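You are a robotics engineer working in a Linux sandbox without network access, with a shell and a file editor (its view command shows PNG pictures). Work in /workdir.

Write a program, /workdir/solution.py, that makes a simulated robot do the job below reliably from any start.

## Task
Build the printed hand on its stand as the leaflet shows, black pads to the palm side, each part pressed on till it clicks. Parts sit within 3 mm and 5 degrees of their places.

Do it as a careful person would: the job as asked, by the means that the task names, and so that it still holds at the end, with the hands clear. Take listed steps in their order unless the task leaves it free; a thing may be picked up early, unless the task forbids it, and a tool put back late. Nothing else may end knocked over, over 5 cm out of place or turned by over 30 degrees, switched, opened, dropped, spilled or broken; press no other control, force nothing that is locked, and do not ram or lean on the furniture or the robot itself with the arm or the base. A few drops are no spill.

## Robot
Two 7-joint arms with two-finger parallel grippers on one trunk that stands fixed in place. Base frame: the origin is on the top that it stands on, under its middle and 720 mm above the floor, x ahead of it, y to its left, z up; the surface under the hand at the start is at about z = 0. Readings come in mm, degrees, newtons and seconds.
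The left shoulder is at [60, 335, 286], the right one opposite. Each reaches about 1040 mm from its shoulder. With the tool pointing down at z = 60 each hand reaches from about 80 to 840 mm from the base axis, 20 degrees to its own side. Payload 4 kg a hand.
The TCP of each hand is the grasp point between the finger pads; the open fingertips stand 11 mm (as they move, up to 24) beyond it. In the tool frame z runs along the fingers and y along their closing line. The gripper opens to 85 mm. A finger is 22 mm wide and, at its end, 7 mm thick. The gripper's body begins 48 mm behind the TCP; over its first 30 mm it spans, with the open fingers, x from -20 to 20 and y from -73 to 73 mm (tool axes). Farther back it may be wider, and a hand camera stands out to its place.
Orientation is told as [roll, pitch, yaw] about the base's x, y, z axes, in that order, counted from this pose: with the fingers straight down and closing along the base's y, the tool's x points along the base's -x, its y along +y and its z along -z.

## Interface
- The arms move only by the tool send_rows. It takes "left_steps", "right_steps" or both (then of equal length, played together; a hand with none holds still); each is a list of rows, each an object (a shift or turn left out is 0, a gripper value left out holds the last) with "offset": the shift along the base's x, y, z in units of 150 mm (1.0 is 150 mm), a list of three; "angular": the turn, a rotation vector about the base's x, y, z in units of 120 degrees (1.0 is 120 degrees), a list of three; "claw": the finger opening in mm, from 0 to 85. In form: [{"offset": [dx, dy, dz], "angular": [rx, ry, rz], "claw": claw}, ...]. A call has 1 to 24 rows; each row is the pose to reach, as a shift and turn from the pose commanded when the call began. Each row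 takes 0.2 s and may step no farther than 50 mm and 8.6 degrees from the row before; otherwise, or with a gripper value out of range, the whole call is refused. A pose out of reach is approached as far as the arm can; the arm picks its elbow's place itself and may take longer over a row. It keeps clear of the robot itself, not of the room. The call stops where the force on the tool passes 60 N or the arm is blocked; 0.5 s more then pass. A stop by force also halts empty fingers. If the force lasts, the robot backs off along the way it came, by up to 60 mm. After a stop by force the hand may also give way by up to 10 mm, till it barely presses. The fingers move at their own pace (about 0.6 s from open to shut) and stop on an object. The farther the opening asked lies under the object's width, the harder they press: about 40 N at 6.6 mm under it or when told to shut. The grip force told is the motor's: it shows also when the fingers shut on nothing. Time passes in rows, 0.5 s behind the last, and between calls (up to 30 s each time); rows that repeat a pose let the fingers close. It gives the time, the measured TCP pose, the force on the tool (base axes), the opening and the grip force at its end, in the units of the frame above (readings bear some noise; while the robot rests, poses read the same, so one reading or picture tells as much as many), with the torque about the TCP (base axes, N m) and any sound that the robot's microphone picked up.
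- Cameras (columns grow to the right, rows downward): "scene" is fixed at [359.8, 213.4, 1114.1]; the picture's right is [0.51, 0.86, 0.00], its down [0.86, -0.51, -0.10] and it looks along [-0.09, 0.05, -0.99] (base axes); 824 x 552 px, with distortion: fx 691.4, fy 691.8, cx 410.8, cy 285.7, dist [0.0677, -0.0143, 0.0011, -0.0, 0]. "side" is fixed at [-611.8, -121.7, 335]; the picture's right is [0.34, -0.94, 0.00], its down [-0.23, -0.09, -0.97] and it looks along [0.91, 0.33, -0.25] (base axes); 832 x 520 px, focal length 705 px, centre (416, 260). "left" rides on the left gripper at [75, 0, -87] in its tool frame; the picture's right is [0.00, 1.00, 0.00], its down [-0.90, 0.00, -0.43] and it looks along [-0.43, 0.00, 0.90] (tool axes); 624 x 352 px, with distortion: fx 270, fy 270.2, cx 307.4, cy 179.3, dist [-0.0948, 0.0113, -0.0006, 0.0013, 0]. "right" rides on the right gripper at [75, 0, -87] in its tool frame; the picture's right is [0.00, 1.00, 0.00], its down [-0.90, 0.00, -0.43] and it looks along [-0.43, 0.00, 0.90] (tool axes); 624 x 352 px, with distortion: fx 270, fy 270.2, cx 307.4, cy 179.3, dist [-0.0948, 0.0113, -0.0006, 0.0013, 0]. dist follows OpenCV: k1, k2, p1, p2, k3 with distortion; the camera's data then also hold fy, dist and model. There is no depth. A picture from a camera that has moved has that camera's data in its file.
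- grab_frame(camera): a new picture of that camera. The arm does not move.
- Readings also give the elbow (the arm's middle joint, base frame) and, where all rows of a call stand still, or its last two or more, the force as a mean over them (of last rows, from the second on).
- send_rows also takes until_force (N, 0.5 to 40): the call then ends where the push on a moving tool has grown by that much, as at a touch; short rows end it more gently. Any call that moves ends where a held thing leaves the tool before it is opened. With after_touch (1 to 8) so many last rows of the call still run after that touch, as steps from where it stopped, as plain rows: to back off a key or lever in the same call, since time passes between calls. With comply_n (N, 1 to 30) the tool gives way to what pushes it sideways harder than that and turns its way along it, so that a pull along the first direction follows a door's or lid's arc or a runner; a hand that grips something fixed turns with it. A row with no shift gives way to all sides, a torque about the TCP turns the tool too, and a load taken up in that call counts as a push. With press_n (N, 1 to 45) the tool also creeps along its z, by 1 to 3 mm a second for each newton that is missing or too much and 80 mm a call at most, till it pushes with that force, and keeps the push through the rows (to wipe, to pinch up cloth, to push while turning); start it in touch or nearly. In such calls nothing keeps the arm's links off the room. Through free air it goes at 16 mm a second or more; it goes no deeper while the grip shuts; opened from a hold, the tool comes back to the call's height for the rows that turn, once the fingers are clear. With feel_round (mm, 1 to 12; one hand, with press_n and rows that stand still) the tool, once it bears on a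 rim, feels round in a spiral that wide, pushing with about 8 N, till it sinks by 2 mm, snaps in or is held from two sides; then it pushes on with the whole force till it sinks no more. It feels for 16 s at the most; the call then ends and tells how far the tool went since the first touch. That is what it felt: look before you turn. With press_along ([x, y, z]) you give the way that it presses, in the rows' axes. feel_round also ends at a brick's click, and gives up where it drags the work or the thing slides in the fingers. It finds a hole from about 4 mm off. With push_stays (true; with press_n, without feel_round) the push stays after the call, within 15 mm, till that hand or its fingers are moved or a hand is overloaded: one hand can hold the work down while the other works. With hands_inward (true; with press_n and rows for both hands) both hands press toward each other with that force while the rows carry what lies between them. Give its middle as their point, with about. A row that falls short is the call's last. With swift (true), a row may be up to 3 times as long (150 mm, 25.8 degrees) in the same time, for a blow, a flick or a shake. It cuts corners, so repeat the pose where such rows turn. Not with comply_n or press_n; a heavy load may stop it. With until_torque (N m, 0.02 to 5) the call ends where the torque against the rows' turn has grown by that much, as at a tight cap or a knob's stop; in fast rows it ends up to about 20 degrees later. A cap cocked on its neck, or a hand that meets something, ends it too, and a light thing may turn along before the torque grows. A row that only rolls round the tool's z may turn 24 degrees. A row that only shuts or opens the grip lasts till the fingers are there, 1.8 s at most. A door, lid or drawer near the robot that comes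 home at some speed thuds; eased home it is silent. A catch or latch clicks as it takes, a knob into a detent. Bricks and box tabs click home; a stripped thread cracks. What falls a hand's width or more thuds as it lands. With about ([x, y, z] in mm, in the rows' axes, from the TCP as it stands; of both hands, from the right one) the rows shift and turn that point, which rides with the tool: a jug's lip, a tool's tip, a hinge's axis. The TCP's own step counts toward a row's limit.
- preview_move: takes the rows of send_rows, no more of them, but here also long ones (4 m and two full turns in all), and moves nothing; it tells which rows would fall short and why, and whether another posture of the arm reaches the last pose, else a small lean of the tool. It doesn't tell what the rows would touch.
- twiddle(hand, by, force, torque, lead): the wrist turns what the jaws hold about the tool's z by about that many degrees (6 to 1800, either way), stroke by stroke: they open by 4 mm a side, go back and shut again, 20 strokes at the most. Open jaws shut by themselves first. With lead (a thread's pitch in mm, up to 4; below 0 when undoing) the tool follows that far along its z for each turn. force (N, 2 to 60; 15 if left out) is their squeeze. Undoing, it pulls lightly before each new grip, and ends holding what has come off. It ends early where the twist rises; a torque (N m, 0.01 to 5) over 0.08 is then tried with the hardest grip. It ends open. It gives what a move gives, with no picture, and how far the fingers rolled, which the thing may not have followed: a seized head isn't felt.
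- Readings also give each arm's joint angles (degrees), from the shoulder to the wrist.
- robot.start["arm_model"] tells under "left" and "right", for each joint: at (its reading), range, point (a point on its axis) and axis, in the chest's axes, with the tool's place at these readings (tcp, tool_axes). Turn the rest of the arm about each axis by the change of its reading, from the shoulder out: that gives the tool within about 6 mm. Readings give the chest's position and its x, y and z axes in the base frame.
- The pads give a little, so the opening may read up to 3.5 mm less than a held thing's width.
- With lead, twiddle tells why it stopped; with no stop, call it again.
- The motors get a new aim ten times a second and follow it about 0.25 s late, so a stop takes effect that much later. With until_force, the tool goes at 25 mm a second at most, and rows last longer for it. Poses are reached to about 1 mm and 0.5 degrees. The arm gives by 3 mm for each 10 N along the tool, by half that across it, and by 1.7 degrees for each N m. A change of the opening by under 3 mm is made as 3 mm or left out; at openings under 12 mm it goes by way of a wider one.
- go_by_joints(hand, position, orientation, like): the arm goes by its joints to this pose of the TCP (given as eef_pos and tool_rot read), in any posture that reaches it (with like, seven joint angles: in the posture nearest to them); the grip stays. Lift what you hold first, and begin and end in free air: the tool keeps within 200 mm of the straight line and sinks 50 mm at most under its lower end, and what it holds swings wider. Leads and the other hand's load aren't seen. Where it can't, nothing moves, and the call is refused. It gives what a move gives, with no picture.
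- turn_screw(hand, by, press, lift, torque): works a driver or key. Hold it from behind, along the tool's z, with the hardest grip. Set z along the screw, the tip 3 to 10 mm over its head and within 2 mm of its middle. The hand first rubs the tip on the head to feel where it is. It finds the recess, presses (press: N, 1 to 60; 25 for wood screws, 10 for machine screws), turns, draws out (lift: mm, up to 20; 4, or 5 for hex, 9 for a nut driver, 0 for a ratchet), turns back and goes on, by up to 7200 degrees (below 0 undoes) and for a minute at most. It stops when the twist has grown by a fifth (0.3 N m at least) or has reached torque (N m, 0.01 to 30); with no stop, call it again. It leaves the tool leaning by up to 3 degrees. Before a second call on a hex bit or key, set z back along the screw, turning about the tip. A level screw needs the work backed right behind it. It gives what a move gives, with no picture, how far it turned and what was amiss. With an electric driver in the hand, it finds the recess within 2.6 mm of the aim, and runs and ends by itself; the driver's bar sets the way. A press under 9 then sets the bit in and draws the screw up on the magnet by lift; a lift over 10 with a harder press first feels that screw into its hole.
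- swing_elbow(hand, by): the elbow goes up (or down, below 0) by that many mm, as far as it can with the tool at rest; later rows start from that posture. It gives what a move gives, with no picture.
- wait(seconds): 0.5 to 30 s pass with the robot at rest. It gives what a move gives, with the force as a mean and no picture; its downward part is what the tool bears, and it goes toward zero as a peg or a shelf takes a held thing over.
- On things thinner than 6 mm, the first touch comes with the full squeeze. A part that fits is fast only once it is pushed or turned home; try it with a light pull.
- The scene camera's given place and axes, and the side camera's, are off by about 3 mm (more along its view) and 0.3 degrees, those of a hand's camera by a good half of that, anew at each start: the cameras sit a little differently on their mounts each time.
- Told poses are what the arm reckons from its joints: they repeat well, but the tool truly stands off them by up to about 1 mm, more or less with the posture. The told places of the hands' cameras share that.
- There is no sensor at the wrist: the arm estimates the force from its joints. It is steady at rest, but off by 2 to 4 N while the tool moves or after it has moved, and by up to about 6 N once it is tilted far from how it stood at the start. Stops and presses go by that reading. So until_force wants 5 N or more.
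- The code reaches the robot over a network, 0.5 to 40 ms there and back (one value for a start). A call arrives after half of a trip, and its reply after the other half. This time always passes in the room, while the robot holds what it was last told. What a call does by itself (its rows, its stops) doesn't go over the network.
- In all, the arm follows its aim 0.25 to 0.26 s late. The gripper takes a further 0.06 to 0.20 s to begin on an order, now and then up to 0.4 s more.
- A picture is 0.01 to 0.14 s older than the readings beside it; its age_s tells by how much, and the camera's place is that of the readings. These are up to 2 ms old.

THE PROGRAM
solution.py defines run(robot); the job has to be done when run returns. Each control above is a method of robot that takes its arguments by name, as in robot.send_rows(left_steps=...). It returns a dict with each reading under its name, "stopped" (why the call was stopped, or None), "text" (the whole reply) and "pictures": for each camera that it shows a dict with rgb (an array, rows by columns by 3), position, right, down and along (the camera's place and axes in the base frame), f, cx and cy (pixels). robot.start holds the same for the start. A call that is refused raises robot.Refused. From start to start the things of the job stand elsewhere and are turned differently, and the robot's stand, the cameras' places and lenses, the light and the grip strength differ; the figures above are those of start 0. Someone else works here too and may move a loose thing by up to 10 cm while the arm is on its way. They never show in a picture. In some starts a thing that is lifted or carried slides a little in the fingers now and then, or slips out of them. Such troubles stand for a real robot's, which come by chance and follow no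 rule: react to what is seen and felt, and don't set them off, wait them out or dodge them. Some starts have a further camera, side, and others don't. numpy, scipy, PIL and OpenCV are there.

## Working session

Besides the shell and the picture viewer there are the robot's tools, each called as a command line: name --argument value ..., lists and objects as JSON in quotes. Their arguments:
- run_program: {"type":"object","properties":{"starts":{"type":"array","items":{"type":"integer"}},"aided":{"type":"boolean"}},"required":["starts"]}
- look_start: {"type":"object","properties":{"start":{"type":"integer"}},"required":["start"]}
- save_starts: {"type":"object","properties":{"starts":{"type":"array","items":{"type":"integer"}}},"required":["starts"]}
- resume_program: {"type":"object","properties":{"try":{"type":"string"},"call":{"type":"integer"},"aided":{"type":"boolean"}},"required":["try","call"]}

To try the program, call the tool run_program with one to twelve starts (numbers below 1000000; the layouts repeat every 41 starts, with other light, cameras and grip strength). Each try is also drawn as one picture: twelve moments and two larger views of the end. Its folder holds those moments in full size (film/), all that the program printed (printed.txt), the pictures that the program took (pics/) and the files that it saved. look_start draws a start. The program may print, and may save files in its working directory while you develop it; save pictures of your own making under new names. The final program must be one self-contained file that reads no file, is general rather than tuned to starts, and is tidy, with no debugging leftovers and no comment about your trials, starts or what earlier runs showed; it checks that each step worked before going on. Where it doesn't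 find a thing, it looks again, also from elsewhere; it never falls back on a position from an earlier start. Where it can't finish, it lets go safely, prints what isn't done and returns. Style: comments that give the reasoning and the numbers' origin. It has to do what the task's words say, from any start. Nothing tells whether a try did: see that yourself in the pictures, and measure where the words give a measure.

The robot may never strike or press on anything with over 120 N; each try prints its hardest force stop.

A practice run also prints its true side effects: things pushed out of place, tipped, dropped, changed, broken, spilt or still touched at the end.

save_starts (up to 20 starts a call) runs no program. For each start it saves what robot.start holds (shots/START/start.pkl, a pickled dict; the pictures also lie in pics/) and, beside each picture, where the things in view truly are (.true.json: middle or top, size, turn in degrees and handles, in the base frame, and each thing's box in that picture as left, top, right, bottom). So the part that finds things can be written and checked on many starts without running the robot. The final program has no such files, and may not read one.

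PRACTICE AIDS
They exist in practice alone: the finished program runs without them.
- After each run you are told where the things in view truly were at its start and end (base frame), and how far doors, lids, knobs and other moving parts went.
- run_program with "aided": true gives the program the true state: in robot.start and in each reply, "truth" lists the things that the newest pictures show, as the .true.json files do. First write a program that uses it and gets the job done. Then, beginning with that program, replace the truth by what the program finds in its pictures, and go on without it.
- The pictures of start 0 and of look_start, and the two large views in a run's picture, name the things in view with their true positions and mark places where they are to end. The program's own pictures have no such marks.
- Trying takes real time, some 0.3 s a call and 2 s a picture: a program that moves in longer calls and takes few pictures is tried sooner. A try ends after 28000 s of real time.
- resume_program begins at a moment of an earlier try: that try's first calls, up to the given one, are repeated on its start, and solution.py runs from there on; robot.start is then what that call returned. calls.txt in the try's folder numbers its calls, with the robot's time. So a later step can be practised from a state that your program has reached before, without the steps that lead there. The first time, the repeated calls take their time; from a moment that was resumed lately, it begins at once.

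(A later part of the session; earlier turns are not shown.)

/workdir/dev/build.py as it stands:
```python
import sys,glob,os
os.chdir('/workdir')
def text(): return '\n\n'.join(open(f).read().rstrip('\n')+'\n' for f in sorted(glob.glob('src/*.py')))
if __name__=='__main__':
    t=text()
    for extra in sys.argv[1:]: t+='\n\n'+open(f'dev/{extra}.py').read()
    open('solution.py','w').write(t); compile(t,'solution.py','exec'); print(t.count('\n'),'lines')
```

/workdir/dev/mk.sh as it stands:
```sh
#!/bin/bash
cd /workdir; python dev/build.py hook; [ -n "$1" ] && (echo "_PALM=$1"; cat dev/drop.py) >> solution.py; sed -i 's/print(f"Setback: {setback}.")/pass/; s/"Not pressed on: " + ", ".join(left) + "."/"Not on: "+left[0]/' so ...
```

run_program --starts '[4103,4104,4106,4108,4116,4120,4140,4125,4128,4133,4137]'

```text
start 4103: the program ran to its end; ended at 829 s after 448 calls; force stops 0; side effects: none; picture: runs/020_start4103/film.png
truly, at the start (base frame, mm): white palm middle [192.0, 68.0, 47.0], turned 20.0 degrees; long yellow link middle [174.0, -213.0, 21.0], turned 4.0 degrees; long green link middle [494.0, -30.0, 25.0], turned -34.0 degrees; long blue link middle [243.0, -706.0, 26.0], turned -170.0 degrees; long orange link middle [112.0, -553.0, 24.0], turned 85.0 degrees; red thumb link middle [229.0, -123.0, 22.0], turned -63.0 degrees; short yellow link middle [85.0, -124.0, 16.0], turned 149.0 degrees; short green link middle [324.0, -374.0, 18.0], turned -43.0 degrees; short blue link middle [248.0, -365.0, 19.0], turned 65.0 degrees; short orange link middle [366.0, -429.0, 18.0], turned 180.0 degrees; red thumb tip middle [353.0, -292.0, 15.0], turned 158.0 degrees; yellow fingertip middle [287.0, -416.0, 12.0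], turned -124.0 degrees; green fingertip middle [397.0, -38.0, 13.0], turned 2.0 degrees; blue fingertip middle [388.0, -153.0, 13.0], turned -109.0 degrees; orange fingertip middle [413.0, 170.0, 13.0], turned 106.0 degrees; leaflet middle [524.0, -372.0, 133.0], turned -90.0 degrees
truly, at the end (base frame, mm): white palm middle [267.0, -264.0, 73.0], turned -90.0 degrees; long yellow link middle [267.0, -215.0, 131.0], turned -90.0 degrees; long green link middle [267.0, -238.0, 135.0], turned -90.0 degrees; long blue link middle [267.0, -262.0, 136.0], turned -90.0 degrees; long orange link middle [267.0, -285.0, 134.0], turned -90.0 degrees; red thumb link middle [267.0, -314.0, 88.0], turned -90.0 degrees; short yellow link middle [267.0, -215.0, 157.0], turned -90.0 degrees; short green link middle [267.0, -238.0, 167.0], turned -90.0 degrees; short blue link middle [267.0, -262.0, 171.0], turned -90.0 degrees; short orange link middle [267.0, -285.0, 166.0], turned -90.0 degrees; red thumb tip middle [267.0, -314.0, 115.0], turned -89.0 degrees; yellow fingertip middle [267.0, -215.0, 174.0], turned -90.0 degrees; green fingertip middle [267.0, -238.0, 188.0], turned -90.0 degrees; blue fingertip middle [267.0, -262.0, 193.0], turned -90.0 degrees; orange fingertip middle [267.0, -285.0, 186.0], turned -90.0 degrees
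Setback: the short orange link isn't where it was.
The hand is built.

start 4104: the program ran to its end; ended at 881 s after 445 calls; force stops 0; side effects: none; picture: runs/020_start4104/film.png
truly, at the start (base frame, mm): white palm middle [331.0, 228.0, 47.0], turned -109.0 degrees; long yellow link middle [237.0, -120.0, 21.0], turned 134.0 degrees; long green link middle [164.0, 140.0, 25.0], turned 129.0 degrees; long blue link middle [255.0, -358.0, 26.0], turned -28.0 degrees; long orange link middle [278.0, -622.0, 24.0], turned 46.0 degrees; red thumb link middle [370.0, -214.0, 22.0], turned 180.0 degrees; short yellow link middle [385.0, -172.0, 16.0], turned 124.0 degrees; short green link middle [306.0, -360.0, 18.0], turned 25.0 degrees; short blue link middle [354.0, -271.0, 19.0], turned 3.0 degrees; short orange link middle [360.0, -466.0, 18.0], turned -6.0 degrees; red thumb tip middle [233.0, -545.0, 15.0], turned -50.0 degrees; yellow fingertip middle [182.0, -631.0, 12.0], turned -105.0 degrees; green fingertip middle [72.0, -69.0, 13.0], turned -59.0 degrees; blue fingertip middle [272.0, 21.0, 13.0], turned -101.0 degrees; orange fingertip middle [129.0, -1.0, 13.0], turned -33.0 degrees; leaflet middle [529.0, -213.0, 133.0], turned -85.0 degrees
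truly, at the end (base frame, mm): white palm middle [267.0, -264.0, 73.0], turned -90.0 degrees; long yellow link middle [267.0, -215.0, 131.0], turned -89.0 degrees; long green link middle [267.0, -238.0, 135.0], turned -90.0 degrees; long blue link middle [267.0, -262.0, 136.0], turned -91.0 degrees; long orange link middle [267.0, -285.0, 134.0], turned -90.0 degrees; red thumb link middle [267.0, -314.0, 88.0], turned -90.0 degrees; short yellow link middle [267.0, -215.0, 157.0], turned -89.0 degrees; short green link middle [267.0, -238.0, 167.0], turned -90.0 degrees; short blue link middle [267.0, -262.0, 171.0], turned -90.0 degrees; short orange link middle [267.0, -285.0, 166.0], turned -90.0 degrees; red thumb tip middle [267.0, -314.0, 115.0], turned -90.0 degrees; yellow fingertip middle [267.0, -215.0, 174.0], turned -90.0 degrees; green fingertip middle [267.0, -238.0, 188.0], turned -90.0 degrees; blue fingertip middle [267.0, -262.0, 193.0], turned -90.0 degrees; orange fingertip middle [267.0, -285.0, 186.0], turned -89.0 degrees
Setback: the orange fingertip isn't where it was.
The hand is built.

start 4106: the program ran to its end; ended at 978 s after 470 calls; force stops 0; side effects: none; picture: runs/020_start4106/film.png
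truly, at the start (base frame, mm): white palm middle [175.0, 375.0, 47.0], turned -58.0 degrees; long yellow link middle [303.0, -302.0, 21.0], turned -16.0 degrees; long green link middle [292.0, 250.0, 25.0], turned 29.0 degrees; long blue link middle [274.0, -122.0, 26.0], turned -158.0 degrees; long orange link middle [153.0, -440.0, 24.0], turned 35.0 degrees; red thumb link middle [235.0, -76.0, 22.0], turned 163.0 degrees; short yellow link middle [409.0, -8.0, 16.0], turned -170.0 degrees; short green link middle [293.0, 183.0, 18.0], turned -65.0 degrees; short blue link middle [432.0, -297.0, 19.0], turned -177.0 degrees; short orange link middle [217.0, -290.0, 18.0], turned 31.0 degrees; red thumb tip middle [261.0, -362.0, 15.0], turned -52.0 degrees; yellow fingertip middle [222.0, -147.0, 12.0], turned -100.0 degrees; green fingertip middle [403.0, 181.0, 13.0], turned 28.0 degrees; blue fingertip middle [374.0, 255.0, 13.0], turned -69.0 degrees; orange fingertip middle [386.0, 67.0, 13.0], turned 49.0 degrees; leaflet middle [549.0, 52.0, 133.0], turned -90.0 degrees
truly, at the end (base frame, mm): white palm middle [267.0, 36.0, 73.0], turned -90.0 degrees; long yellow link middle [267.0, 85.0, 131.0], turned -90.0 degrees; long green link middle [267.0, 62.0, 135.0], turned -90.0 degrees; long blue link middle [267.0, 38.0, 136.0], turned -90.0 degrees; long orange link middle [267.0, 15.0, 134.0], turned -90.0 degrees; red thumb link middle [267.0, -14.0, 88.0], turned -89.0 degrees; short yellow link middle [267.0, 85.0, 157.0], turned -90.0 degrees; short green link middle [267.0, 62.0, 167.0], turned -90.0 degrees; short blue link middle [267.0, 38.0, 171.0], turned -90.0 degrees; short orange link middle [267.0, 15.0, 166.0], turned -90.0 degrees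; red thumb tip middle [267.0, -14.0, 115.0], turned -90.0 degrees; yellow fingertip middle [267.0, 85.0, 174.0], turned -90.0 degrees; green fingertip middle [267.0, 62.0, 188.0], turned -90.0 degrees; blue fingertip middle [267.0, 38.0, 193.0], turned -89.0 degrees; orange fingertip middle [267.0, 15.0, 186.0], turned -90.0 degrees
The hand is built.

start 4108: the program ran to its end; ended at 1121 s after 515 calls; force stops 0; side effects: none; picture: runs/020_start4108/film.png
truly, at the start (base frame, mm): white palm middle [198.0, 704.0, 47.0], turned 118.0 degrees; long yellow link middle [293.0, 362.0, 21.0], turned 126.0 degrees; long green link middle [316.0, 581.0, 25.0], turned 73.0 degrees; long blue link middle [174.0, -126.0, 26.0], turned 62.0 degrees; long orange link middle [394.0, -147.0, 24.0], turned -33.0 degrees; red thumb link middle [344.0, 366.0, 22.0], turned 85.0 degrees; short yellow link middle [214.0, 432.0, 16.0], turned 56.0 degrees; short green link middle [231.0, -233.0, 18.0], turned -52.0 degrees; short blue link middle [251.0, -162.0, 19.0], turned 62.0 degrees; short orange link middle [349.0, 236.0, 18.0], turned 140.0 degrees; red thumb tip middle [316.0, 53.0, 15.0], turned 79.0 degrees; yellow fingertip middle [345.0, 162.0, 12.0], turned 27.0 degrees; green fingertip middle [231.0, 363.0, 13.0], turned -73.0 degrees; blue fingertip middle [334.0, 283.0, 13.0], turned -167.0 degrees; orange fingertip middle [137.0, 411.0, 13.0], turned -52.0 degrees; leaflet middle [499.0, 219.0, 133.0], turned -85.0 degrees
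truly, at the end (base frame, mm): white palm middle [217.0, 236.0, 73.0], turned -90.0 degrees; long yellow link middle [217.0, 285.0, 131.0], turned -90.0 degrees; long green link middle [217.0, 262.0, 135.0], turned -90.0 degrees; long blue link middle [217.0, 238.0, 136.0], turned -90.0 degrees; long orange link middle [217.0, 215.0, 134.0], turned -89.0 degrees; red thumb link middle [217.0, 186.0, 88.0], turned -90.0 degrees; short yellow link middle [217.0, 285.0, 157.0], turned -90.0 degrees; short green link middle [217.0, 262.0, 167.0], turned -90.0 degrees; short blue link middle [217.0, 238.0, 171.0], turned -90.0 degrees; short orange link middle [217.0, 215.0, 166.0], turned -89.0 degrees; red thumb tip middle [217.0, 186.0, 115.0], turned -90.0 degrees; yellow fingertip middle [217.0, 285.0, 174.0], turned -90.0 degrees; green fingertip middle [217.0, 262.0, 188.0], turned -90.0 degrees; blue fingertip middle [217.0, 238.0, 193.0], turned -89.0 degrees; orange fingertip middle [217.0, 215.0, 186.0], turned -90.0 degrees
The hand is built.

start 4116: the program ran to its end; ended at 879 s after 431 calls; force stops 0; side effects: none; picture: runs/020_start4116/film.png
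truly, at the start (base frame, mm): white palm middle [76.0, 167.0, 47.0], turned 78.0 degrees; long yellow link middle [209.0, -304.0, 21.0], turned -103.0 degrees; long green link middle [388.0, 228.0, 25.0], turned 75.0 degrees; long blue link middle [137.0, -188.0, 26.0], turned -179.0 degrees; long orange link middle [400.0, -177.0, 24.0], turned 93.0 degrees; red thumb link middle [307.0, 142.0, 22.0], turned 13.0 degrees; short yellow link middle [184.0, 362.0, 16.0], turned 161.0 degrees; short green link middle [91.0, -7.0, 18.0], turned 97.0 degrees; short blue link middle [256.0, -235.0, 19.0], turned 137.0 degrees; short orange link middle [136.0, 141.0, 18.0], turned -16.0 degrees; red thumb tip middle [457.0, -159.0, 15.0], turned 106.0 degrees; yellow fingertip middle [127.0, -36.0, 12.0], turned -86.0 degrees; green fingertip middle [69.0, 47.0, 13.0], turned 41.0 degrees; blue fingertip middle [382.0, 176.0, 13.0], turned 109.0 degrees; orange fingertip middle [173.0, 36.0, 13.0], turned 156.0 degrees; leaflet middle [563.0, 112.0, 133.0], turned -88.0 degrees
truly, at the end (base frame, mm): white palm middle [267.0, 36.0, 73.0], turned -90.0 degrees; long yellow link middle [267.0, 85.0, 131.0], turned -90.0 degrees; long green link middle [267.0, 62.0, 135.0], turned -90.0 degrees; long blue link middle [267.0, 38.0, 136.0], turned -90.0 degrees; long orange link middle [267.0, 15.0, 134.0], turned -91.0 degrees; red thumb link middle [267.0, -14.0, 88.0], turned -90.0 degrees; short yellow link middle [267.0, 85.0, 157.0], turned -90.0 degrees; short green link middle [267.0, 62.0, 167.0], turned -90.0 degrees; short blue link middle [267.0, 38.0, 171.0], turned -90.0 degrees; short orange link middle [267.0, 15.0, 166.0], turned -91.0 degrees;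 red thumb tip middle [267.0, -14.0, 115.0], turned -90.0 degrees; yellow fingertip middle [267.0, 85.0, 174.0], turned -90.0 degrees; green fingertip middle [267.0, 62.0, 188.0], turned -91.0 degrees; blue fingertip middle [267.0, 38.0, 193.0], turned -90.0 degrees; orange fingertip middle [267.0, 15.0, 186.0], turned -90.0 degrees
The hand is built.

start 4120: the program ran to its end; ended at 846 s after 415 calls; force stops 0; side effects: none; picture: runs/020_start4120/film.png
truly, at the start (base frame, mm): white palm middle [481.0, 150.0, 47.0], turned -110.0 degrees; long yellow link middle [239.0, -435.0, 21.0], turned 72.0 degrees; long green link middle [95.0, -7.0, 25.0], turned -160.0 degrees; long blue link middle [292.0, -291.0, 26.0], turned 99.0 degrees; long orange link middle [338.0, -401.0, 24.0], turned 30.0 degrees; red thumb link middle [300.0, 182.0, 22.0], turned 162.0 degrees; short yellow link middle [160.0, -122.0, 16.0], turned -64.0 degrees; short green link middle [203.0, -361.0, 18.0], turned -57.0 degrees; short blue link middle [424.0, -576.0, 19.0], turned 63.0 degrees; short orange link middle [182.0, -224.0, 18.0], turned 64.0 degrees; red thumb tip middle [167.0, -534.0, 15.0], turned -127.0 degrees; yellow fingertip middle [340.0, -242.0, 12.0], turned -49.0 degrees; green fingertip middle [392.0, -311.0, 13.0], turned -70.0 degrees; blue fingertip middle [270.0, 88.0, 13.0], turned 171.0 degrees; orange fingertip middle [394.0, -193.0, 13.0], turned 118.0 degrees; leaflet middle [543.0, -241.0, 133.0], turned -89.0 degrees
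truly, at the end (base frame, mm): white palm middle [267.0, -164.0, 73.0], turned -90.0 degrees; long yellow link middle [267.0, -115.0, 131.0], turned -90.0 degrees; long green link middle [267.0, -138.0, 135.0], turned -89.0 degrees; long blue link middle [267.0, -162.0, 136.0], turned -90.0 degrees; long orange link middle [267.0, -185.0, 134.0], turned -90.0 degrees; red thumb link middle [267.0, -214.0, 88.0], turned -90.0 degrees; short yellow link middle [267.0, -115.0, 157.0], turned -90.0 degrees; short green link middle [267.0, -138.0, 167.0], turned -90.0 degrees; short blue link middle [267.0, -162.0, 171.0], turned -90.0 degrees; short orange link middle [267.0, -185.0, 166.0], turned -90.0 degrees; red thumb tip middle [267.0, -214.0, 115.0], turned -90.0 degrees; yellow fingertip middle [267.0, -115.0, 174.0], turned -91.0 degrees; green fingertip middle [267.0, -138.0, 188.0], turned -90.0 degrees; blue fingertip middle [267.0, -162.0, 193.0], turned -90.0 degrees; orange fingertip middle [267.0, -185.0, 186.0], turned -90.0 degrees
Setback: the orange fingertip doesn't go onto its peg.
The hand is built.

start 4140: the program ran to its end; ended at 875 s after 449 calls; force stops 0; side effects: none; picture: runs/020_start4140/film.png
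truly, at the start (base frame, mm): white palm middle [369.0, 345.0, 47.0], turned 124.0 degrees; long yellow link middle [185.0, 123.0, 21.0], turned -115.0 degrees; long green link middle [282.0, 210.0, 25.0], turned 66.0 degrees; long blue link middle [64.0, -167.0, 26.0], turned 99.0 degrees; long orange link middle [253.0, -172.0, 24.0], turned 142.0 degrees; red thumb link middle [259.0, 148.0, 22.0], turned -132.0 degrees; short yellow link middle [298.0, 377.0, 16.0], turned -180.0 degrees; short green link middle [254.0, -52.0, 18.0], turned 72.0 degrees; short blue link middle [178.0, 84.0, 19.0], turned 83.0 degrees; short orange link middle [179.0, 44.0, 18.0], turned -81.0 degrees; red thumb tip middle [279.0, -225.0, 15.0], turned -85.0 degrees; yellow fingertip middle [369.0, -391.0, 12.0], turned 57.0 degrees; green fingertip middle [356.0, -173.0, 13.0], turned 81.0 degrees; blue fingertip middle [175.0, 355.0, 13.0], turned 30.0 degrees; orange fingertip middle [235.0, 205.0, 13.0], turned 18.0 degrees; leaflet middle [548.0, 143.0, 133.0], turned -94.0 degrees
truly, at the end (base frame, mm): white palm middle [267.0, 36.0, 73.0], turned -90.0 degrees; long yellow link middle [267.0, 85.0, 131.0], turned -89.0 degrees; long green link middle [267.0, 62.0, 135.0], turned -89.0 degrees; long blue link middle [267.0, 38.0, 136.0], turned -90.0 degrees; long orange link middle [267.0, 15.0, 134.0], turned -90.0 degrees; red thumb link middle [268.0, -14.0, 88.0], turned -89.0 degrees; short yellow link middle [267.0, 85.0, 157.0], turned -89.0 degrees; short green link middle [267.0, 62.0, 167.0], turned -90.0 degrees; short blue link middle [267.0, 38.0, 171.0], turned -90.0 degrees; short orange link middle [267.0, 15.0, 166.0], turned -90.0 degrees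; red thumb tip middle [268.0, -14.0, 115.0], turned -90.0 degrees; yellow fingertip middle [267.0, 85.0, 174.0], turned -89.0 degrees; green fingertip middle [267.0, 62.0, 188.0], turned -90.0 degrees; blue fingertip middle [267.0, 38.0, 193.0], turned -91.0 degrees; orange fingertip middle [267.0, 15.0, 186.0], turned -90.0 degrees
The hand is built.

start 4125: the program ran to its end; ended at 1062 s after 476 calls; force stops 0; side effects: none; picture: runs/020_start4125/film.png
truly, at the start (base frame, mm): white palm middle [450.0, 300.0, 47.0], turned -118.0 degrees; long yellow link middle [318.0, 313.0, 21.0], turned -86.0 degrees; long green link middle [363.0, 146.0, 25.0], turned 112.0 degrees; long blue link middle [105.0, -144.0, 26.0], turned -69.0 degrees; long orange link middle [168.0, 112.0, 24.0], turned 12.0 degrees; red thumb link middle [295.0, 102.0, 22.0], turned 165.0 degrees; short yellow link middle [428.0, 359.0, 16.0], turned 129.0 degrees; short green link middle [115.0, 238.0, 18.0], turned 23.0 degrees; short blue link middle [42.0, -149.0, 19.0], turned -151.0 degrees; short orange link middle [136.0, -30.0, 18.0], turned 34.0 degrees; red thumb tip middle [114.0, 45.0, 15.0], turned 133.0 degrees; yellow fingertip middle [-29.0, 70.0, 12.0], turned 167.0 degrees; green fingertip middle [426.0, 199.0, 13.0], turned -145.0 degrees; blue fingertip middle [263.0, 493.0, 13.0], turned 130.0 degrees; orange fingertip middle [596.0, 312.0, 13.0], turned -104.0 degrees; leaflet middle [471.0, -28.0, 133.0], turned -122.0 degrees
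truly, at the end (base frame, mm): white palm middle [285.0, 190.0, 73.0], turned -135.0 degrees; long yellow link middle [320.0, 225.0, 131.0], turned -135.0 degrees; long green link middle [303.0, 208.0, 135.0], turned -135.0 degrees; long blue link middle [287.0, 192.0, 136.0], turned -135.0 degrees; long orange link middle [270.0, 175.0, 134.0], turned -135.0 degrees; red thumb link middle [250.0, 155.0, 88.0], turned -135.0 degrees; short yellow link middle [320.0, 225.0, 157.0], turned -136.0 degrees; short green link middle [303.0, 208.0, 167.0], turned -135.0 degrees; short blue link middle [287.0, 192.0, 171.0], turned -135.0 degrees; short orange link middle [270.0, 175.0, 166.0], turned -135.0 degrees; red thumb tip middle [250.0, 155.0, 115.0], turned -134.0 degrees; yellow fingertip middle [320.0, 225.0, 174.0], turned -135.0 degrees; green fingertip middle [303.0, 208.0, 188.0], turned -135.0 degrees; blue fingertip middle [287.0, 192.0, 193.0], turned -135.0 degrees; orange fingertip middle [270.0, 175.0, 186.0], turned -135.0 degrees; leaflet middle [471.0, -28.0, 133.0], turned -122.0 degrees
Setback: the palm doesn't go onto its peg.
The hand is built.

start 4128: the program ran to its end; ended at 951 s after 454 calls; force stops 0; side effects: none; picture: runs/020_start4128/film.png
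truly, at the start (base frame, mm): white palm middle [172.0, 591.0, 47.0], turned 176.0 degrees; long yellow link middle [127.0, 196.0, 21.0], turned 149.0 degrees; long green link middle [23.0, 247.0, 25.0], turned -53.0 degrees; long blue link middle [120.0, -250.0, 26.0], turned -16.0 degrees; long orange link middle [329.0, -310.0, 24.0], turned 76.0 degrees; red thumb link middle [302.0, 143.0, 22.0], turned -125.0 degrees; short yellow link middle [86.0, 180.0, 16.0], turned 144.0 degrees; short green link middle [371.0, -130.0, 18.0], turned 98.0 degrees; short blue link middle [137.0, 149.0, 19.0], turned 24.0 degrees; short orange link middle [196.0, -343.0, 18.0], turned 175.0 degrees; red thumb tip middle [270.0, -21.0, 15.0], turned 178.0 degrees; yellow fingertip middle [235.0, -120.0, 12.0], turned -167.0 degrees; green fingertip middle [291.0, 187.0, 13.0], turned -161.0 degrees; blue fingertip middle [86.0, 86.0, 13.0], turned -180.0 degrees; orange fingertip middle [191.0, 302.0, 13.0], turned 38.0 degrees; leaflet middle [478.0, 160.0, 133.0], turned -87.0 degrees
truly, at the end (base frame, mm): white palm middle [217.0, 86.0, 73.0], turned -90.0 degrees; long yellow link middle [217.0, 135.0, 131.0], turned -89.0 degrees; long green link middle [217.0, 112.0, 135.0], turned -90.0 degrees; long blue link middle [217.0, 88.0, 136.0], turned -90.0 degrees; long orange link middle [217.0, 65.0, 134.0], turned -90.0 degrees; red thumb link middle [217.0, 36.0, 88.0], turned -89.0 degrees; short yellow link middle [217.0, 135.0, 157.0], turned -90.0 degrees; short green link middle [217.0, 112.0, 167.0], turned -90.0 degrees; short blue link middle [217.0, 88.0, 171.0], turned -90.0 degrees; short orange link middle [217.0, 65.0, 166.0], turned -90.0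 degrees; red thumb tip middle [217.0, 36.0, 115.0], turned -89.0 degrees; yellow fingertip middle [217.0, 135.0, 174.0], turned -90.0 degrees; green fingertip middle [217.0, 112.0, 188.0], turned -90.0 degrees; blue fingertip middle [217.0, 88.0, 193.0], turned -90.0 degrees; orange fingertip middle [217.0, 65.0, 186.0], turned -90.0 degrees
The hand is built.

start 4133: the program ran to its end; ended at 950 s after 484 calls; force stops 0; side effects: none; picture: runs/020_start4133/film.png
truly, at the start (base frame, mm): white palm middle [197.0, -21.0, 47.0], turned -125.0 degrees; long yellow link middle [425.0, -579.0, 21.0], turned 129.0 degrees; long green link middle [210.0, -95.0, 25.0], turned 67.0 degrees; long blue link middle [376.0, -343.0, 26.0], turned -7.0 degrees; long orange link middle [589.0, -472.0, 24.0], turned 21.0 degrees; red thumb link middle [250.0, -389.0, 22.0], turned -26.0 degrees; short yellow link middle [211.0, -361.0, 16.0], turned 119.0 degrees; short green link middle [467.0, -298.0, 18.0], turned -95.0 degrees; short blue link middle [277.0, -533.0, 19.0], turned -164.0 degrees; short orange link middle [513.0, -546.0, 18.0], turned 111.0 degrees; red thumb tip middle [406.0, -247.0, 15.0], turned 115.0 degrees; yellow fingertip middle [361.0, -429.0, 12.0], turned -64.0 degrees; green fingertip middle [114.0, -192.0, 13.0], turned -74.0 degrees; blue fingertip middle [75.0, 13.0, 13.0], turned 139.0 degrees; orange fingertip middle [62.0, -84.0, 13.0], turned -15.0 degrees; leaflet middle [528.0, -156.0, 133.0], turned -49.0 degrees
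truly, at the end (base frame, mm): white palm middle [305.0, -281.0, 73.0], turned -45.0 degrees; long yellow link middle [270.0, -246.0, 131.0], turned -45.0 degrees; long green link middle [287.0, -262.0, 135.0], turned -45.0 degrees; long blue link middle [303.0, -279.0, 136.0], turned -45.0 degrees; long orange link middle [320.0, -296.0, 134.0], turned -46.0 degrees; red thumb link middle [340.0, -316.0, 88.0], turned -46.0 degrees; short yellow link middle [270.0, -246.0, 157.0], turned -45.0 degrees; short green link middle [287.0, -262.0, 167.0], turned -45.0 degrees; short blue link middle [303.0, -279.0, 171.0], turned -44.0 degrees; short orange link middle [320.0, -296.0, 166.0], turned -45.0 degrees; red thumb tip middle [340.0, -316.0, 115.0], turned -46.0 degrees; yellow fingertip middle [270.0, -246.0, 174.0], turned -46.0 degrees; green fingertip middle [287.0, -262.0, 188.0], turned -46.0 degrees; blue fingertip middle [303.0, -279.0, 193.0], turned -45.0 degrees; orange fingertip middle [320.0, -296.0, 186.0], turned -45.0 degrees
Setback: stopped (right hand): the held thing left the tool; the commanded pose is now the measured one.
The hand is built.

start 4137: the program ran to its end; ended at 802 s after 395 calls; force stops 0; side effects: none; picture: runs/020_start4137/film.png
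truly, at the start (base frame, mm): white palm middle [238.0, 395.0, 47.0], turned -82.0 degrees; long yellow link middle [128.0, 50.0, 21.0], turned -102.0 degrees; long green link middle [377.0, 277.0, 25.0], turned -162.0 degrees; long blue link middle [62.0, -131.0, 26.0], turned 108.0 degrees; long orange link middle [-34.0, -67.0, 24.0], turned 68.0 degrees; red thumb link middle [206.0, 100.0, 22.0], turned 37.0 degrees; short yellow link middle [427.0, 350.0, 16.0], turned 39.0 degrees; short green link middle [-9.0, 95.0, 18.0], turned -120.0 degrees; short blue link middle [366.0, 112.0, 19.0], turned -140.0 degrees; short orange link middle [39.0, 102.0, 18.0], turned -109.0 degrees; red thumb tip middle [79.0, 222.0, 15.0], turned 176.0 degrees; yellow fingertip middle [152.0, 130.0, 12.0], turned 30.0 degrees; green fingertip middle [253.0, -27.0, 13.0], turned -69.0 degrees; blue fingertip middle [260.0, 298.0, 13.0], turned -75.0 degrees; orange fingertip middle [509.0, 264.0, 13.0], turned 168.0 degrees; leaflet middle [446.0, -58.0, 133.0], turned -125.0 degrees
truly, at the end (base frame, mm): white palm middle [285.0, 190.0, 73.0], turned -135.0 degrees; long yellow link middle [320.0, 225.0, 131.0], turned -134.0 degrees; long green link middle [303.0, 208.0, 135.0], turned -135.0 degrees; long blue link middle [287.0, 192.0, 136.0], turned -135.0 degrees; long orange link middle [270.0, 175.0, 134.0], turned -136.0 degrees; red thumb link middle [250.0, 155.0, 88.0], turned -135.0 degrees; short yellow link middle [320.0, 225.0, 157.0], turned -135.0 degrees; short green link middle [303.0, 208.0, 167.0], turned -134.0 degrees; short blue link middle [287.0, 192.0, 171.0], turned -135.0 degrees; short orange link middle [270.0, 175.0, 166.0], turned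 -136.0 degrees; red thumb tip middle [250.0, 155.0, 115.0], turned -135.0 degrees; yellow fingertip middle [320.0, 225.0, 174.0], turned -135.0 degrees; green fingertip middle [303.0, 208.0, 188.0], turned -135.0 degrees; blue fingertip middle [287.0, 192.0, 193.0], turned -134.0 degrees; orange fingertip middle [270.0, 175.0, 186.0], turned -134.0 degrees; leaflet middle [446.0, -58.0, 133.0], turned -125.0 degrees
Setback: the right arm finds no way to its rest.
Setback: the right arm finds no way to its rest.
Setback: the right arm finds no way to its rest.
The hand is built.
```

```bash
cd /workdir; cp solution.py dev/solution_020.py; rm -rf src_020; cp -r src src_020; ls runs/020_start4137; head -12 runs/020_start4137/calls.txt | cut -c1-200; grep -n -i "refus" runs/020_start4137/calls.txt | cut -c1-300 | head; cat runs/020_start4137/printed.txt
```

```text
calls.txt
film
film.png
pics
printed.txt
solution.py
1 0.1 s grab_frame
2 0.2 s grab_frame
3 0.3 s grab_frame
4 1.0 s send_rows
5 1.7 s send_rows
6 1.8 s grab_frame
7 1.8 s grab_frame
8 1.9 s grab_frame
9 13.2 s go_by_joints
10 20.6 s go_by_joints
11 20.6 s grab_frame
12 41.0 s go_by_joints
Setback: the right arm finds no way to its rest.
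Setback: the right arm finds no way to its rest.
Setback: the right arm finds no way to its rest.
The hand is built.
```

```bash
cd /workdir; dev/mk.sh
```

```text
1914 lines
```

run_program --starts '[4137,4120,4125,4100,4105,4107,4109,4111]' --aided true

```text
start 4137: the program ran to its end; ended at 891 s after 425 calls; force stops 0; side effects: none; picture: runs/021_start4137/film.png
truly, at the start (base frame, mm): white palm middle [238.0, 395.0, 47.0], turned -82.0 degrees; long yellow link middle [128.0, 50.0, 21.0], turned -102.0 degrees; long green link middle [377.0, 277.0, 25.0], turned -162.0 degrees; long blue link middle [62.0, -131.0, 26.0], turned 108.0 degrees; long orange link middle [-34.0, -67.0, 24.0], turned 68.0 degrees; red thumb link middle [206.0, 100.0, 22.0], turned 37.0 degrees; short yellow link middle [427.0, 350.0, 16.0], turned 39.0 degrees; short green link middle [-9.0, 95.0, 18.0], turned -120.0 degrees; short blue link middle [366.0, 112.0, 19.0], turned -140.0 degrees; short orange link middle [39.0, 102.0, 18.0], turned -109.0 degrees; red thumb tip middle [79.0, 222.0, 15.0], turned 176.0 degrees; yellow fingertip middle [152.0, 130.0, 12.0], turned 30.0 degrees; green fingertip middle [253.0, -27.0, 13.0], turned -69.0 degrees; blue fingertip middle [260.0, 298.0, 13.0], turned -75.0 degrees; orange fingertip middle [509.0, 264.0, 13.0], turned 168.0 degrees; leaflet middle [446.0, -58.0, 133.0], turned -125.0 degrees
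truly, at the end (base frame, mm): white palm middle [285.0, 190.0, 73.0], turned -135.0 degrees; long yellow link middle [320.0, 225.0, 131.0], turned -135.0 degrees; long green link middle [303.0, 208.0, 135.0], turned -135.0 degrees; long blue link middle [287.0, 192.0, 136.0], turned -135.0 degrees; long orange link middle [270.0, 175.0, 134.0], turned -136.0 degrees; red thumb link middle [250.0, 155.0, 88.0], turned -136.0 degrees; short yellow link middle [320.0, 225.0, 157.0], turned -135.0 degrees; short green link middle [303.0, 208.0, 167.0], turned -135.0 degrees; short blue link middle [287.0, 192.0, 171.0], turned -134.0 degrees; short orange link middle [270.0, 175.0, 166.0], turned -136.0 degrees; red thumb tip middle [250.0, 155.0, 115.0], turned -135.0 degrees; yellow fingertip middle [320.0, 225.0, 174.0], turned -135.0 degrees; green fingertip middle [303.0, 208.0, 188.0], turned -136.0 degrees; blue fingertip middle [287.0, 192.0, 193.0], turned -135.0 degrees; orange fingertip middle [270.0, 175.0, 186.0], turned -135.0 degrees; leaflet middle [446.0, -58.0, 133.0], turned -125.0 degrees
The hand is built.
built 15 clock 890.5 real 1156 cpu 141

start 4120: the program ran to its end; ended at 882 s after 427 calls; force stops 0; side effects: none; picture: runs/021_start4120/film.png
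truly, at the start (base frame, mm): white palm middle [481.0, 150.0, 47.0], turned -110.0 degrees; long yellow link middle [239.0, -435.0, 21.0], turned 72.0 degrees; long green link middle [95.0, -7.0, 25.0], turned -160.0 degrees; long blue link middle [292.0, -291.0, 26.0], turned 99.0 degrees; long orange link middle [338.0, -401.0, 24.0], turned 30.0 degrees; red thumb link middle [300.0, 182.0, 22.0], turned 162.0 degrees; short yellow link middle [160.0, -122.0, 16.0], turned -64.0 degrees; short green link middle [203.0, -361.0, 18.0], turned -57.0 degrees; short blue link middle [424.0, -576.0, 19.0], turned 63.0 degrees; short orange link middle [182.0, -224.0, 18.0], turned 64.0 degrees; red thumb tip middle [167.0, -534.0, 15.0], turned -127.0 degrees; yellow fingertip middle [340.0, -242.0, 12.0], turned -49.0 degrees; green fingertip middle [392.0, -311.0, 13.0], turned -70.0 degrees; blue fingertip middle [270.0, 88.0, 13.0], turned 171.0 degrees; orange fingertip middle [394.0, -193.0, 13.0], turned 118.0 degrees; leaflet middle [543.0, -241.0, 133.0], turned -89.0 degrees
truly, at the end (base frame, mm): white palm middle [267.0, -164.0, 73.0], turned -90.0 degrees; long yellow link middle [267.0, -115.0, 131.0], turned -90.0 degrees; long green link middle [267.0, -138.0, 135.0], turned -91.0 degrees; long blue link middle [267.0, -162.0, 136.0], turned -91.0 degrees; long orange link middle [267.0, -185.0, 134.0], turned -91.0 degrees; red thumb link middle [267.0, -214.0, 88.0], turned -91.0 degrees; short yellow link middle [267.0, -115.0, 157.0], turned -90.0 degrees; short green link middle [267.0, -138.0, 167.0], turned -91.0 degrees; short blue link middle [267.0, -162.0, 171.0], turned -91.0 degrees; short orange link middle [267.0, -185.0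, 166.0], turned -91.0 degrees; red thumb tip middle [267.0, -214.0, 115.0], turned -90.0 degrees; yellow fingertip middle [267.0, -115.0, 174.0], turned -90.0 degrees; green fingertip middle [267.0, -138.0, 188.0], turned -91.0 degrees; blue fingertip middle [267.0, -162.0, 193.0], turned -89.0 degrees; orange fingertip middle [267.0, -185.0, 186.0], turned -91.0 degrees
The hand is built.
built 15 clock 881.9 real 1079 cpu 81

start 4125: the program ran to its end; ended at 962 s after 434 calls; force stops 0; side effects: none; picture: runs/021_start4125/film.png
truly, at the start (base frame, mm): white palm middle [450.0, 300.0, 47.0], turned -118.0 degrees; long yellow link middle [318.0, 313.0, 21.0], turned -86.0 degrees; long green link middle [363.0, 146.0, 25.0], turned 112.0 degrees; long blue link middle [105.0, -144.0, 26.0], turned -69.0 degrees; long orange link middle [168.0, 112.0, 24.0], turned 12.0 degrees; red thumb link middle [295.0, 102.0, 22.0], turned 165.0 degrees; short yellow link middle [428.0, 359.0, 16.0], turned 129.0 degrees; short green link middle [115.0, 238.0, 18.0], turned 23.0 degrees; short blue link middle [42.0, -149.0, 19.0], turned -151.0 degrees; short orange link middle [136.0, -30.0, 18.0], turned 34.0 degrees; red thumb tip middle [114.0, 45.0, 15.0], turned 133.0 degrees; yellow fingertip middle [-29.0, 70.0, 12.0], turned 167.0 degrees; green fingertip middle [426.0, 199.0, 13.0], turned -145.0 degrees; blue fingertip middle [263.0, 493.0, 13.0], turned 130.0 degrees; orange fingertip middle [596.0, 312.0, 13.0], turned -104.0 degrees; leaflet middle [471.0, -28.0, 133.0], turned -122.0 degrees
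truly, at the end (base frame, mm): white palm middle [285.0, 190.0, 73.0], turned -135.0 degrees; long yellow link middle [320.0, 225.0, 131.0], turned -135.0 degrees; long green link middle [303.0, 208.0, 135.0], turned -135.0 degrees; long blue link middle [287.0, 192.0, 136.0], turned -135.0 degrees; long orange link middle [270.0, 175.0, 134.0], turned -135.0 degrees; red thumb link middle [250.0, 155.0, 88.0], turned -135.0 degrees; short yellow link middle [320.0, 225.0, 157.0], turned -135.0 degrees; short green link middle [303.0, 208.0, 167.0], turned -135.0 degrees; short blue link middle [287.0, 192.0, 171.0], turned -135.0 degrees; short orange link middle [270.0, 175.0, 166.0], turned -135.0 degrees; red thumb tip middle [250.0, 155.0, 115.0], turned -135.0 degrees; yellow fingertip middle [320.0, 225.0, 174.0], turned -135.0 degrees; green fingertip middle [303.0, 208.0, 188.0], turned -135.0 degrees; blue fingertip middle [287.0, 192.0, 193.0], turned -135.0 degrees; orange fingertip middle [270.0, 175.0, 186.0], turned -135.0 degrees; leaflet middle [471.0, -28.0, 133.0], turned -122.0 degrees
The hand is built.
built 15 clock 962.3 real 1164 cpu 128

start 4100: the program ran to its end; ended at 806 s after 398 calls; force stops 0; side effects: none; picture: runs/021_start4100/film.png
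truly, at the start (base frame, mm): white palm middle [518.0, 511.0, 47.0], turned -157.0 degrees; long yellow link middle [209.0, -182.0, 21.0], turned -134.0 degrees; long green link middle [430.0, 159.0, 25.0], turned 125.0 degrees; long blue link middle [251.0, 248.0, 26.0], turned 81.0 degrees; long orange link middle [187.0, -37.0, 24.0], turned 19.0 degrees; red thumb link middle [437.0, 356.0, 22.0], turned 140.0 degrees; short yellow link middle [371.0, 452.0, 16.0], turned -134.0 degrees; short green link middle [123.0, 75.0, 18.0], turned -20.0 degrees; short blue link middle [291.0, 88.0, 19.0], turned 54.0 degrees; short orange link middle [223.0, -8.0, 18.0], turned 95.0 degrees; red thumb tip middle [194.0, 79.0, 15.0], turned 107.0 degrees; yellow fingertip middle [-30.0, -108.0, 12.0], turned 102.0 degrees; green fingertip middle [371.0, 367.0, 13.0], turned 154.0 degrees; blue fingertip middle [498.0, 251.0, 13.0], turned 42.0 degrees; orange fingertip middle [191.0, 166.0, 13.0], turned 18.0 degrees; leaflet middle [552.0, 79.0, 133.0], turned -139.0 degrees
truly, at the end (base frame, mm): white palm middle [285.0, 190.0, 73.0], turned -135.0 degrees; long yellow link middle [320.0, 225.0, 131.0], turned -135.0 degrees; long green link middle [303.0, 208.0, 135.0], turned -135.0 degrees; long blue link middle [287.0, 192.0, 136.0], turned -135.0 degrees; long orange link middle [270.0, 175.0, 134.0], turned -135.0 degrees; red thumb link middle [250.0, 155.0, 88.0], turned -135.0 degrees; short yellow link middle [320.0, 225.0, 157.0], turned -135.0 degrees; short green link middle [303.0, 208.0, 167.0], turned -135.0 degrees; short blue link middle [287.0, 192.0, 171.0], turned -135.0 degrees; short orange link middle [270.0, 175.0, 166.0], turned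 -135.0 degrees; red thumb tip middle [250.0, 155.0, 115.0], turned -135.0 degrees; yellow fingertip middle [320.0, 225.0, 174.0], turned -134.0 degrees; green fingertip middle [303.0, 208.0, 188.0], turned -136.0 degrees; blue fingertip middle [287.0, 192.0, 193.0], turned -135.0 degrees; orange fingertip middle [270.0, 175.0, 186.0], turned -135.0 degrees; leaflet middle [552.0, 79.0, 133.0], turned -139.0 degrees
The hand is built.
built 15 clock 805.6 real 970 cpu 69

start 4105: the program ran to its end; ended at 947 s after 465 calls; force stops 0; side effects: none; picture: runs/021_start4105/film.png
truly, at the start (base frame, mm): white palm middle [505.0, 181.0, 47.0], turned -114.0 degrees; long yellow link middle [198.0, -267.0, 21.0], turned -15.0 degrees; long green link middle [381.0, -211.0, 25.0], turned 47.0 degrees; long blue link middle [293.0, -408.0, 26.0], turned -62.0 degrees; long orange link middle [372.0, -332.0, 24.0], turned 3.0 degrees; red thumb link middle [235.0, 35.0, 22.0], turned 10.0 degrees; short yellow link middle [122.0, 85.0, 16.0], turned 129.0 degrees; short green link middle [241.0, -474.0, 18.0], turned 119.0 degrees; short blue link middle [265.0, -259.0, 19.0], turned -84.0 degrees; short orange link middle [390.0, -458.0, 18.0], turned -53.0 degrees; red thumb tip middle [215.0, -398.0, 15.0], turned 120.0 degrees; yellow fingertip middle [187.0, -505.0, 12.0], turned -99.0 degrees; green fingertip middle [387.0, -124.0, 13.0], turned 152.0 degrees; blue fingertip middle [194.0, 217.0, 13.0], turned -62.0 degrees; orange fingertip middle [202.0, -350.0, 13.0], turned -93.0 degrees; leaflet middle [540.0, -268.0, 133.0], turned -90.0 degrees
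truly, at the end (base frame, mm): white palm middle [267.0, -164.0, 73.0], turned -90.0 degrees; long yellow link middle [267.0, -115.0, 131.0], turned -90.0 degrees; long green link middle [267.0, -138.0, 135.0], turned -90.0 degrees; long blue link middle [267.0, -162.0, 136.0], turned -90.0 degrees; long orange link middle [267.0, -185.0, 134.0], turned -90.0 degrees; red thumb link middle [267.0, -214.0, 88.0], turned -90.0 degrees; short yellow link middle [267.0, -115.0, 157.0], turned -90.0 degrees; short green link middle [267.0, -138.0, 167.0], turned -90.0 degrees; short blue link middle [267.0, -162.0, 171.0], turned -90.0 degrees; short orange link middle [267.0, -185.0, 166.0], turned -91.0 degrees; red thumb tip middle [267.0, -214.0, 115.0], turned -90.0 degrees; yellow fingertip middle [267.0, -115.0, 174.0], turned -90.0 degrees; green fingertip middle [267.0, -138.0, 188.0], turned -90.0 degrees; blue fingertip middle [267.0, -162.0, 193.0], turned -90.0 degrees; orange fingertip middle [267.0, -185.0, 186.0], turned -90.0 degrees
The hand is built.
built 15 clock 947.2 real 1081 cpu 77

start 4107: the program ran to its end; ended at 831 s after 447 calls; force stops 0; side effects: none; picture: runs/021_start4107/film.png
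truly, at the start (base frame, mm): white palm middle [183.0, 169.0, 47.0], turned -11.0 degrees; long yellow link middle [387.0, -148.0, 21.0], turned -128.0 degrees; long green link middle [441.0, 110.0, 25.0], turned -4.0 degrees; long blue link middle [316.0, -385.0, 26.0], turned -146.0 degrees; long orange link middle [77.0, -461.0, 24.0], turned -163.0 degrees; red thumb link middle [196.0, -45.0, 22.0], turned -148.0 degrees; short yellow link middle [239.0, -258.0, 16.0], turned 43.0 degrees; short green link middle [82.0, -527.0, 18.0], turned 95.0 degrees; short blue link middle [272.0, -631.0, 19.0], turned -177.0 degrees; short orange link middle [250.0, -393.0, 18.0], turned -106.0 degrees; red thumb tip middle [324.0, -486.0, 15.0], turned 161.0 degrees; yellow fingertip middle [220.0, -487.0, 12.0], turned -87.0 degrees; green fingertip middle [199.0, 14.0, 13.0], turned 65.0 degrees; blue fingertip middle [267.0, 8.0, 13.0], turned -62.0 degrees; orange fingertip middle [361.0, 54.0, 13.0], turned -48.0 degrees; leaflet middle [560.0, -149.0, 133.0], turned -98.0 degrees
truly, at the end (base frame, mm): white palm middle [267.0, -164.0, 73.0], turned -90.0 degrees; long yellow link middle [267.0, -115.0, 131.0], turned -90.0 degrees; long green link middle [267.0, -138.0, 135.0], turned -90.0 degrees; long blue link middle [267.0, -162.0, 136.0], turned -90.0 degrees; long orange link middle [267.0, -185.0, 134.0], turned -89.0 degrees; red thumb link middle [267.0, -214.0, 88.0], turned -90.0 degrees; short yellow link middle [267.0, -115.0, 157.0], turned -90.0 degrees; short green link middle [267.0, -138.0, 167.0], turned -90.0 degrees; short blue link middle [267.0, -162.0, 171.0], turned -90.0 degrees; short orange link middle [267.0, -185.0,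 166.0], turned -90.0 degrees; red thumb tip middle [267.0, -214.0, 115.0], turned -90.0 degrees; yellow fingertip middle [267.0, -115.0, 174.0], turned -90.0 degrees; green fingertip middle [267.0, -138.0, 188.0], turned -90.0 degrees; blue fingertip middle [267.0, -162.0, 193.0], turned -91.0 degrees; orange fingertip middle [267.0, -185.0, 186.0], turned -90.0 degrees
The hand is built.
built 15 clock 831.2 real 972 cpu 69

start 4109: the program ran to its end; ended at 837 s after 418 calls; force stops 0; side effects: none; picture: runs/021_start4109/film.png
truly, at the start (base frame, mm): white palm middle [376.0, 453.0, 47.0], turned 149.0 degrees; long yellow link middle [365.0, 275.0, 21.0], turned 59.0 degrees; long green link middle [298.0, 77.0, 25.0], turned 19.0 degrees; long blue link middle [217.0, 126.0, 26.0], turned 136.0 degrees; long orange link middle [100.0, -207.0, 24.0], turned 21.0 degrees; red thumb link middle [378.0, 152.0, 22.0], turned -64.0 degrees; short yellow link middle [579.0, 406.0, 16.0], turned -166.0 degrees; short green link middle [245.0, -79.0, 18.0], turned -140.0 degrees; short blue link middle [328.0, 365.0, 19.0], turned 103.0 degrees; short orange link middle [173.0, 81.0, 18.0], turned 80.0 degrees; red thumb tip middle [39.0, 149.0, 15.0], turned 31.0 degrees; yellow fingertip middle [165.0, -116.0, 12.0], turned 118.0 degrees; green fingertip middle [259.0, 478.0, 13.0], turned -157.0 degrees; blue fingertip middle [498.0, 421.0, 13.0], turned 12.0 degrees; orange fingertip middle [216.0, 245.0, 13.0], turned 73.0 degrees; leaflet middle [504.0, 22.0, 133.0], turned -129.0 degrees
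truly, at the end (base frame, mm): white palm middle [285.0, 190.0, 73.0], turned -135.0 degrees; long yellow link middle [320.0, 225.0, 131.0], turned -135.0 degrees; long green link middle [303.0, 208.0, 135.0], turned -135.0 degrees; long blue link middle [287.0, 192.0, 136.0], turned -135.0 degrees; long orange link middle [270.0, 175.0, 134.0], turned -135.0 degrees; red thumb link middle [250.0, 155.0, 88.0], turned -135.0 degrees; short yellow link middle [320.0, 225.0, 157.0], turned -135.0 degrees; short green link middle [303.0, 208.0, 167.0], turned -135.0 degrees; short blue link middle [287.0, 192.0, 171.0], turned -135.0 degrees; short orange link middle [270.0, 175.0, 166.0], turned -135.0 degrees; red thumb tip middle [250.0, 155.0, 115.0], turned -135.0 degrees; yellow fingertip middle [320.0, 225.0, 174.0], turned -135.0 degrees; green fingertip middle [303.0, 208.0, 188.0], turned -135.0 degrees; blue fingertip middle [287.0, 192.0, 193.0], turned -135.0 degrees; orange fingertip middle [270.0, 175.0, 186.0], turned -135.0 degrees; tape roll middle [266.0, -450.0, 562.0], turned -135.0 degrees
The hand is built.
built 15 clock 837.0 real 992 cpu 79

start 4111: the program ran to its end; ended at 888 s after 438 calls; force stops 0; side effects: none; picture: runs/021_start4111/film.png
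truly, at the start (base frame, mm): white palm middle [283.0, 530.0, 47.0], turned -168.0 degrees; long yellow link middle [503.0, 10.0, 21.0], turned 93.0 degrees; long green link middle [385.0, 295.0, 25.0], turned -16.0 degrees; long blue link middle [257.0, 35.0, 26.0], turned 78.0 degrees; long orange link middle [228.0, -134.0, 24.0], turned -78.0 degrees; red thumb link middle [370.0, 246.0, 22.0], turned -104.0 degrees; short yellow link middle [168.0, 252.0, 16.0], turned -177.0 degrees; short green link middle [265.0, -242.0, 18.0], turned -141.0 degrees; short blue link middle [317.0, 36.0, 19.0], turned 34.0 degrees; short orange link middle [159.0, 328.0, 18.0], turned 99.0 degrees; red thumb tip middle [179.0, 151.0, 15.0], turned 10.0 degrees; yellow fingertip middle [181.0, -187.0, 12.0], turned 56.0 degrees; green fingertip middle [108.0, 219.0, 13.0], turned -41.0 degrees; blue fingertip middle [252.0, 366.0, 13.0], turned 88.0 degrees; orange fingertip middle [324.0, 312.0, 13.0], turned 153.0 degrees; leaflet middle [547.0, 290.0, 133.0], turned -89.0 degrees
truly, at the end (base frame, mm): white palm middle [267.0, 186.0, 73.0], turned -90.0 degrees; long yellow link middle [267.0, 235.0, 131.0], turned -90.0 degrees; long green link middle [267.0, 212.0, 135.0], turned -90.0 degrees; long blue link middle [267.0, 188.0, 136.0], turned -90.0 degrees; long orange link middle [267.0, 165.0, 134.0], turned -91.0 degrees; red thumb link middle [267.0, 136.0, 88.0], turned -91.0 degrees; short yellow link middle [267.0, 235.0, 157.0], turned -90.0 degrees; short green link middle [267.0, 212.0, 167.0], turned -90.0 degrees; short blue link middle [267.0, 188.0, 171.0], turned -91.0 degrees; short orange link middle [267.0, 165.0, 166.0], turned -90.0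 degrees; red thumb tip middle [267.0, 136.0, 115.0], turned -91.0 degrees; yellow fingertip middle [267.0, 235.0, 174.0], turned -90.0 degrees; green fingertip middle [267.0, 212.0, 188.0], turned -90.0 degrees; blue fingertip middle [267.0, 188.0, 193.0], turned -90.0 degrees; orange fingertip middle [267.0, 165.0, 186.0], turned -90.0 degrees
The hand is built.
built 15 clock 888.3 real 1023 cpu 71
```

```bash
cd /workdir; python dev/build.py; cmp solution.py dev/solution_020.py && echo clean; python - <<'EOF'
import json,glob,os
d='runs/020_start4137'
L=[l.split() for l in open(d+'/calls.txt')]
fs=[f for f in sorted(glob.glob(d+'/pics/*.json'),key=lambda f:int(os.path.basename(f).split('_')[0])) if not os.path.basename(f).startswith('000')]
it=iter(fs); out=[]
for l in L:
    s=l[0]+':'+l[1]+l[3][0:2]
    if l[3]=='grab_frame':
        f=next(it); j=json.load(open(f)); c=os.path.basename(f)[4]
        s+=c+('' if c=='s' else str([round(x) for x in j['position']]).replace(' ',''))
    out.append(s)
for i in range(1,len(L)-1):
    if out[i].endswith('grs') and out[i+1].endswith('grs') or (float(L[i][1])-float(L[i-1][1])>6 and L[i][3]=='grab_frame'): print(out[i],end=' ')
print(); print(' '.join(out[:45]))
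EOF
```

```text
1835 lines
clean
53:171.1grs 54:179.1grs 55:186.9grs 
1:0.1grs 2:0.2grl[339,583,392] 3:0.3grr[302,1,402] 4:1.0se 5:1.7se 6:1.8grs 7:1.8grl[339,583,437] 8:1.9grr[302,1,438] 9:13.2go 10:20.6go 11:20.6grs 12:41.0go 13:41.0grl[252,153,386] 14:48.3go 15:48.3grl[252,154,172] 16:53.6go 17:53.7grl[344,153,212] 18:59.1go 19:59.1grl[344,246,172] 20:64.4go 21:64.4grl[252,245,211] 22:75.2go 23:81.7go 24:81.7grr[342,154,387] 25:87.7go 26:87.8grr[342,153,172] 27:93.0go 28:93.1grr[342,245,213] 29:98.4go 30:98.5grr[250,246,172] 31:103.7go 32:103.8grr[249,154,212] 33:106.7grs 34:109.3go 35:110.9go 36:110.9grr[-36,110,220] 37:115.3go 38:118.5go 39:118.5grr[103,229,186] 40:126.9go 41:126.9grr[115,9,224] 42:140.0go 43:140.1grr[534,151,203] 44:145.1go 45:145.1grr[168,91,141]
```

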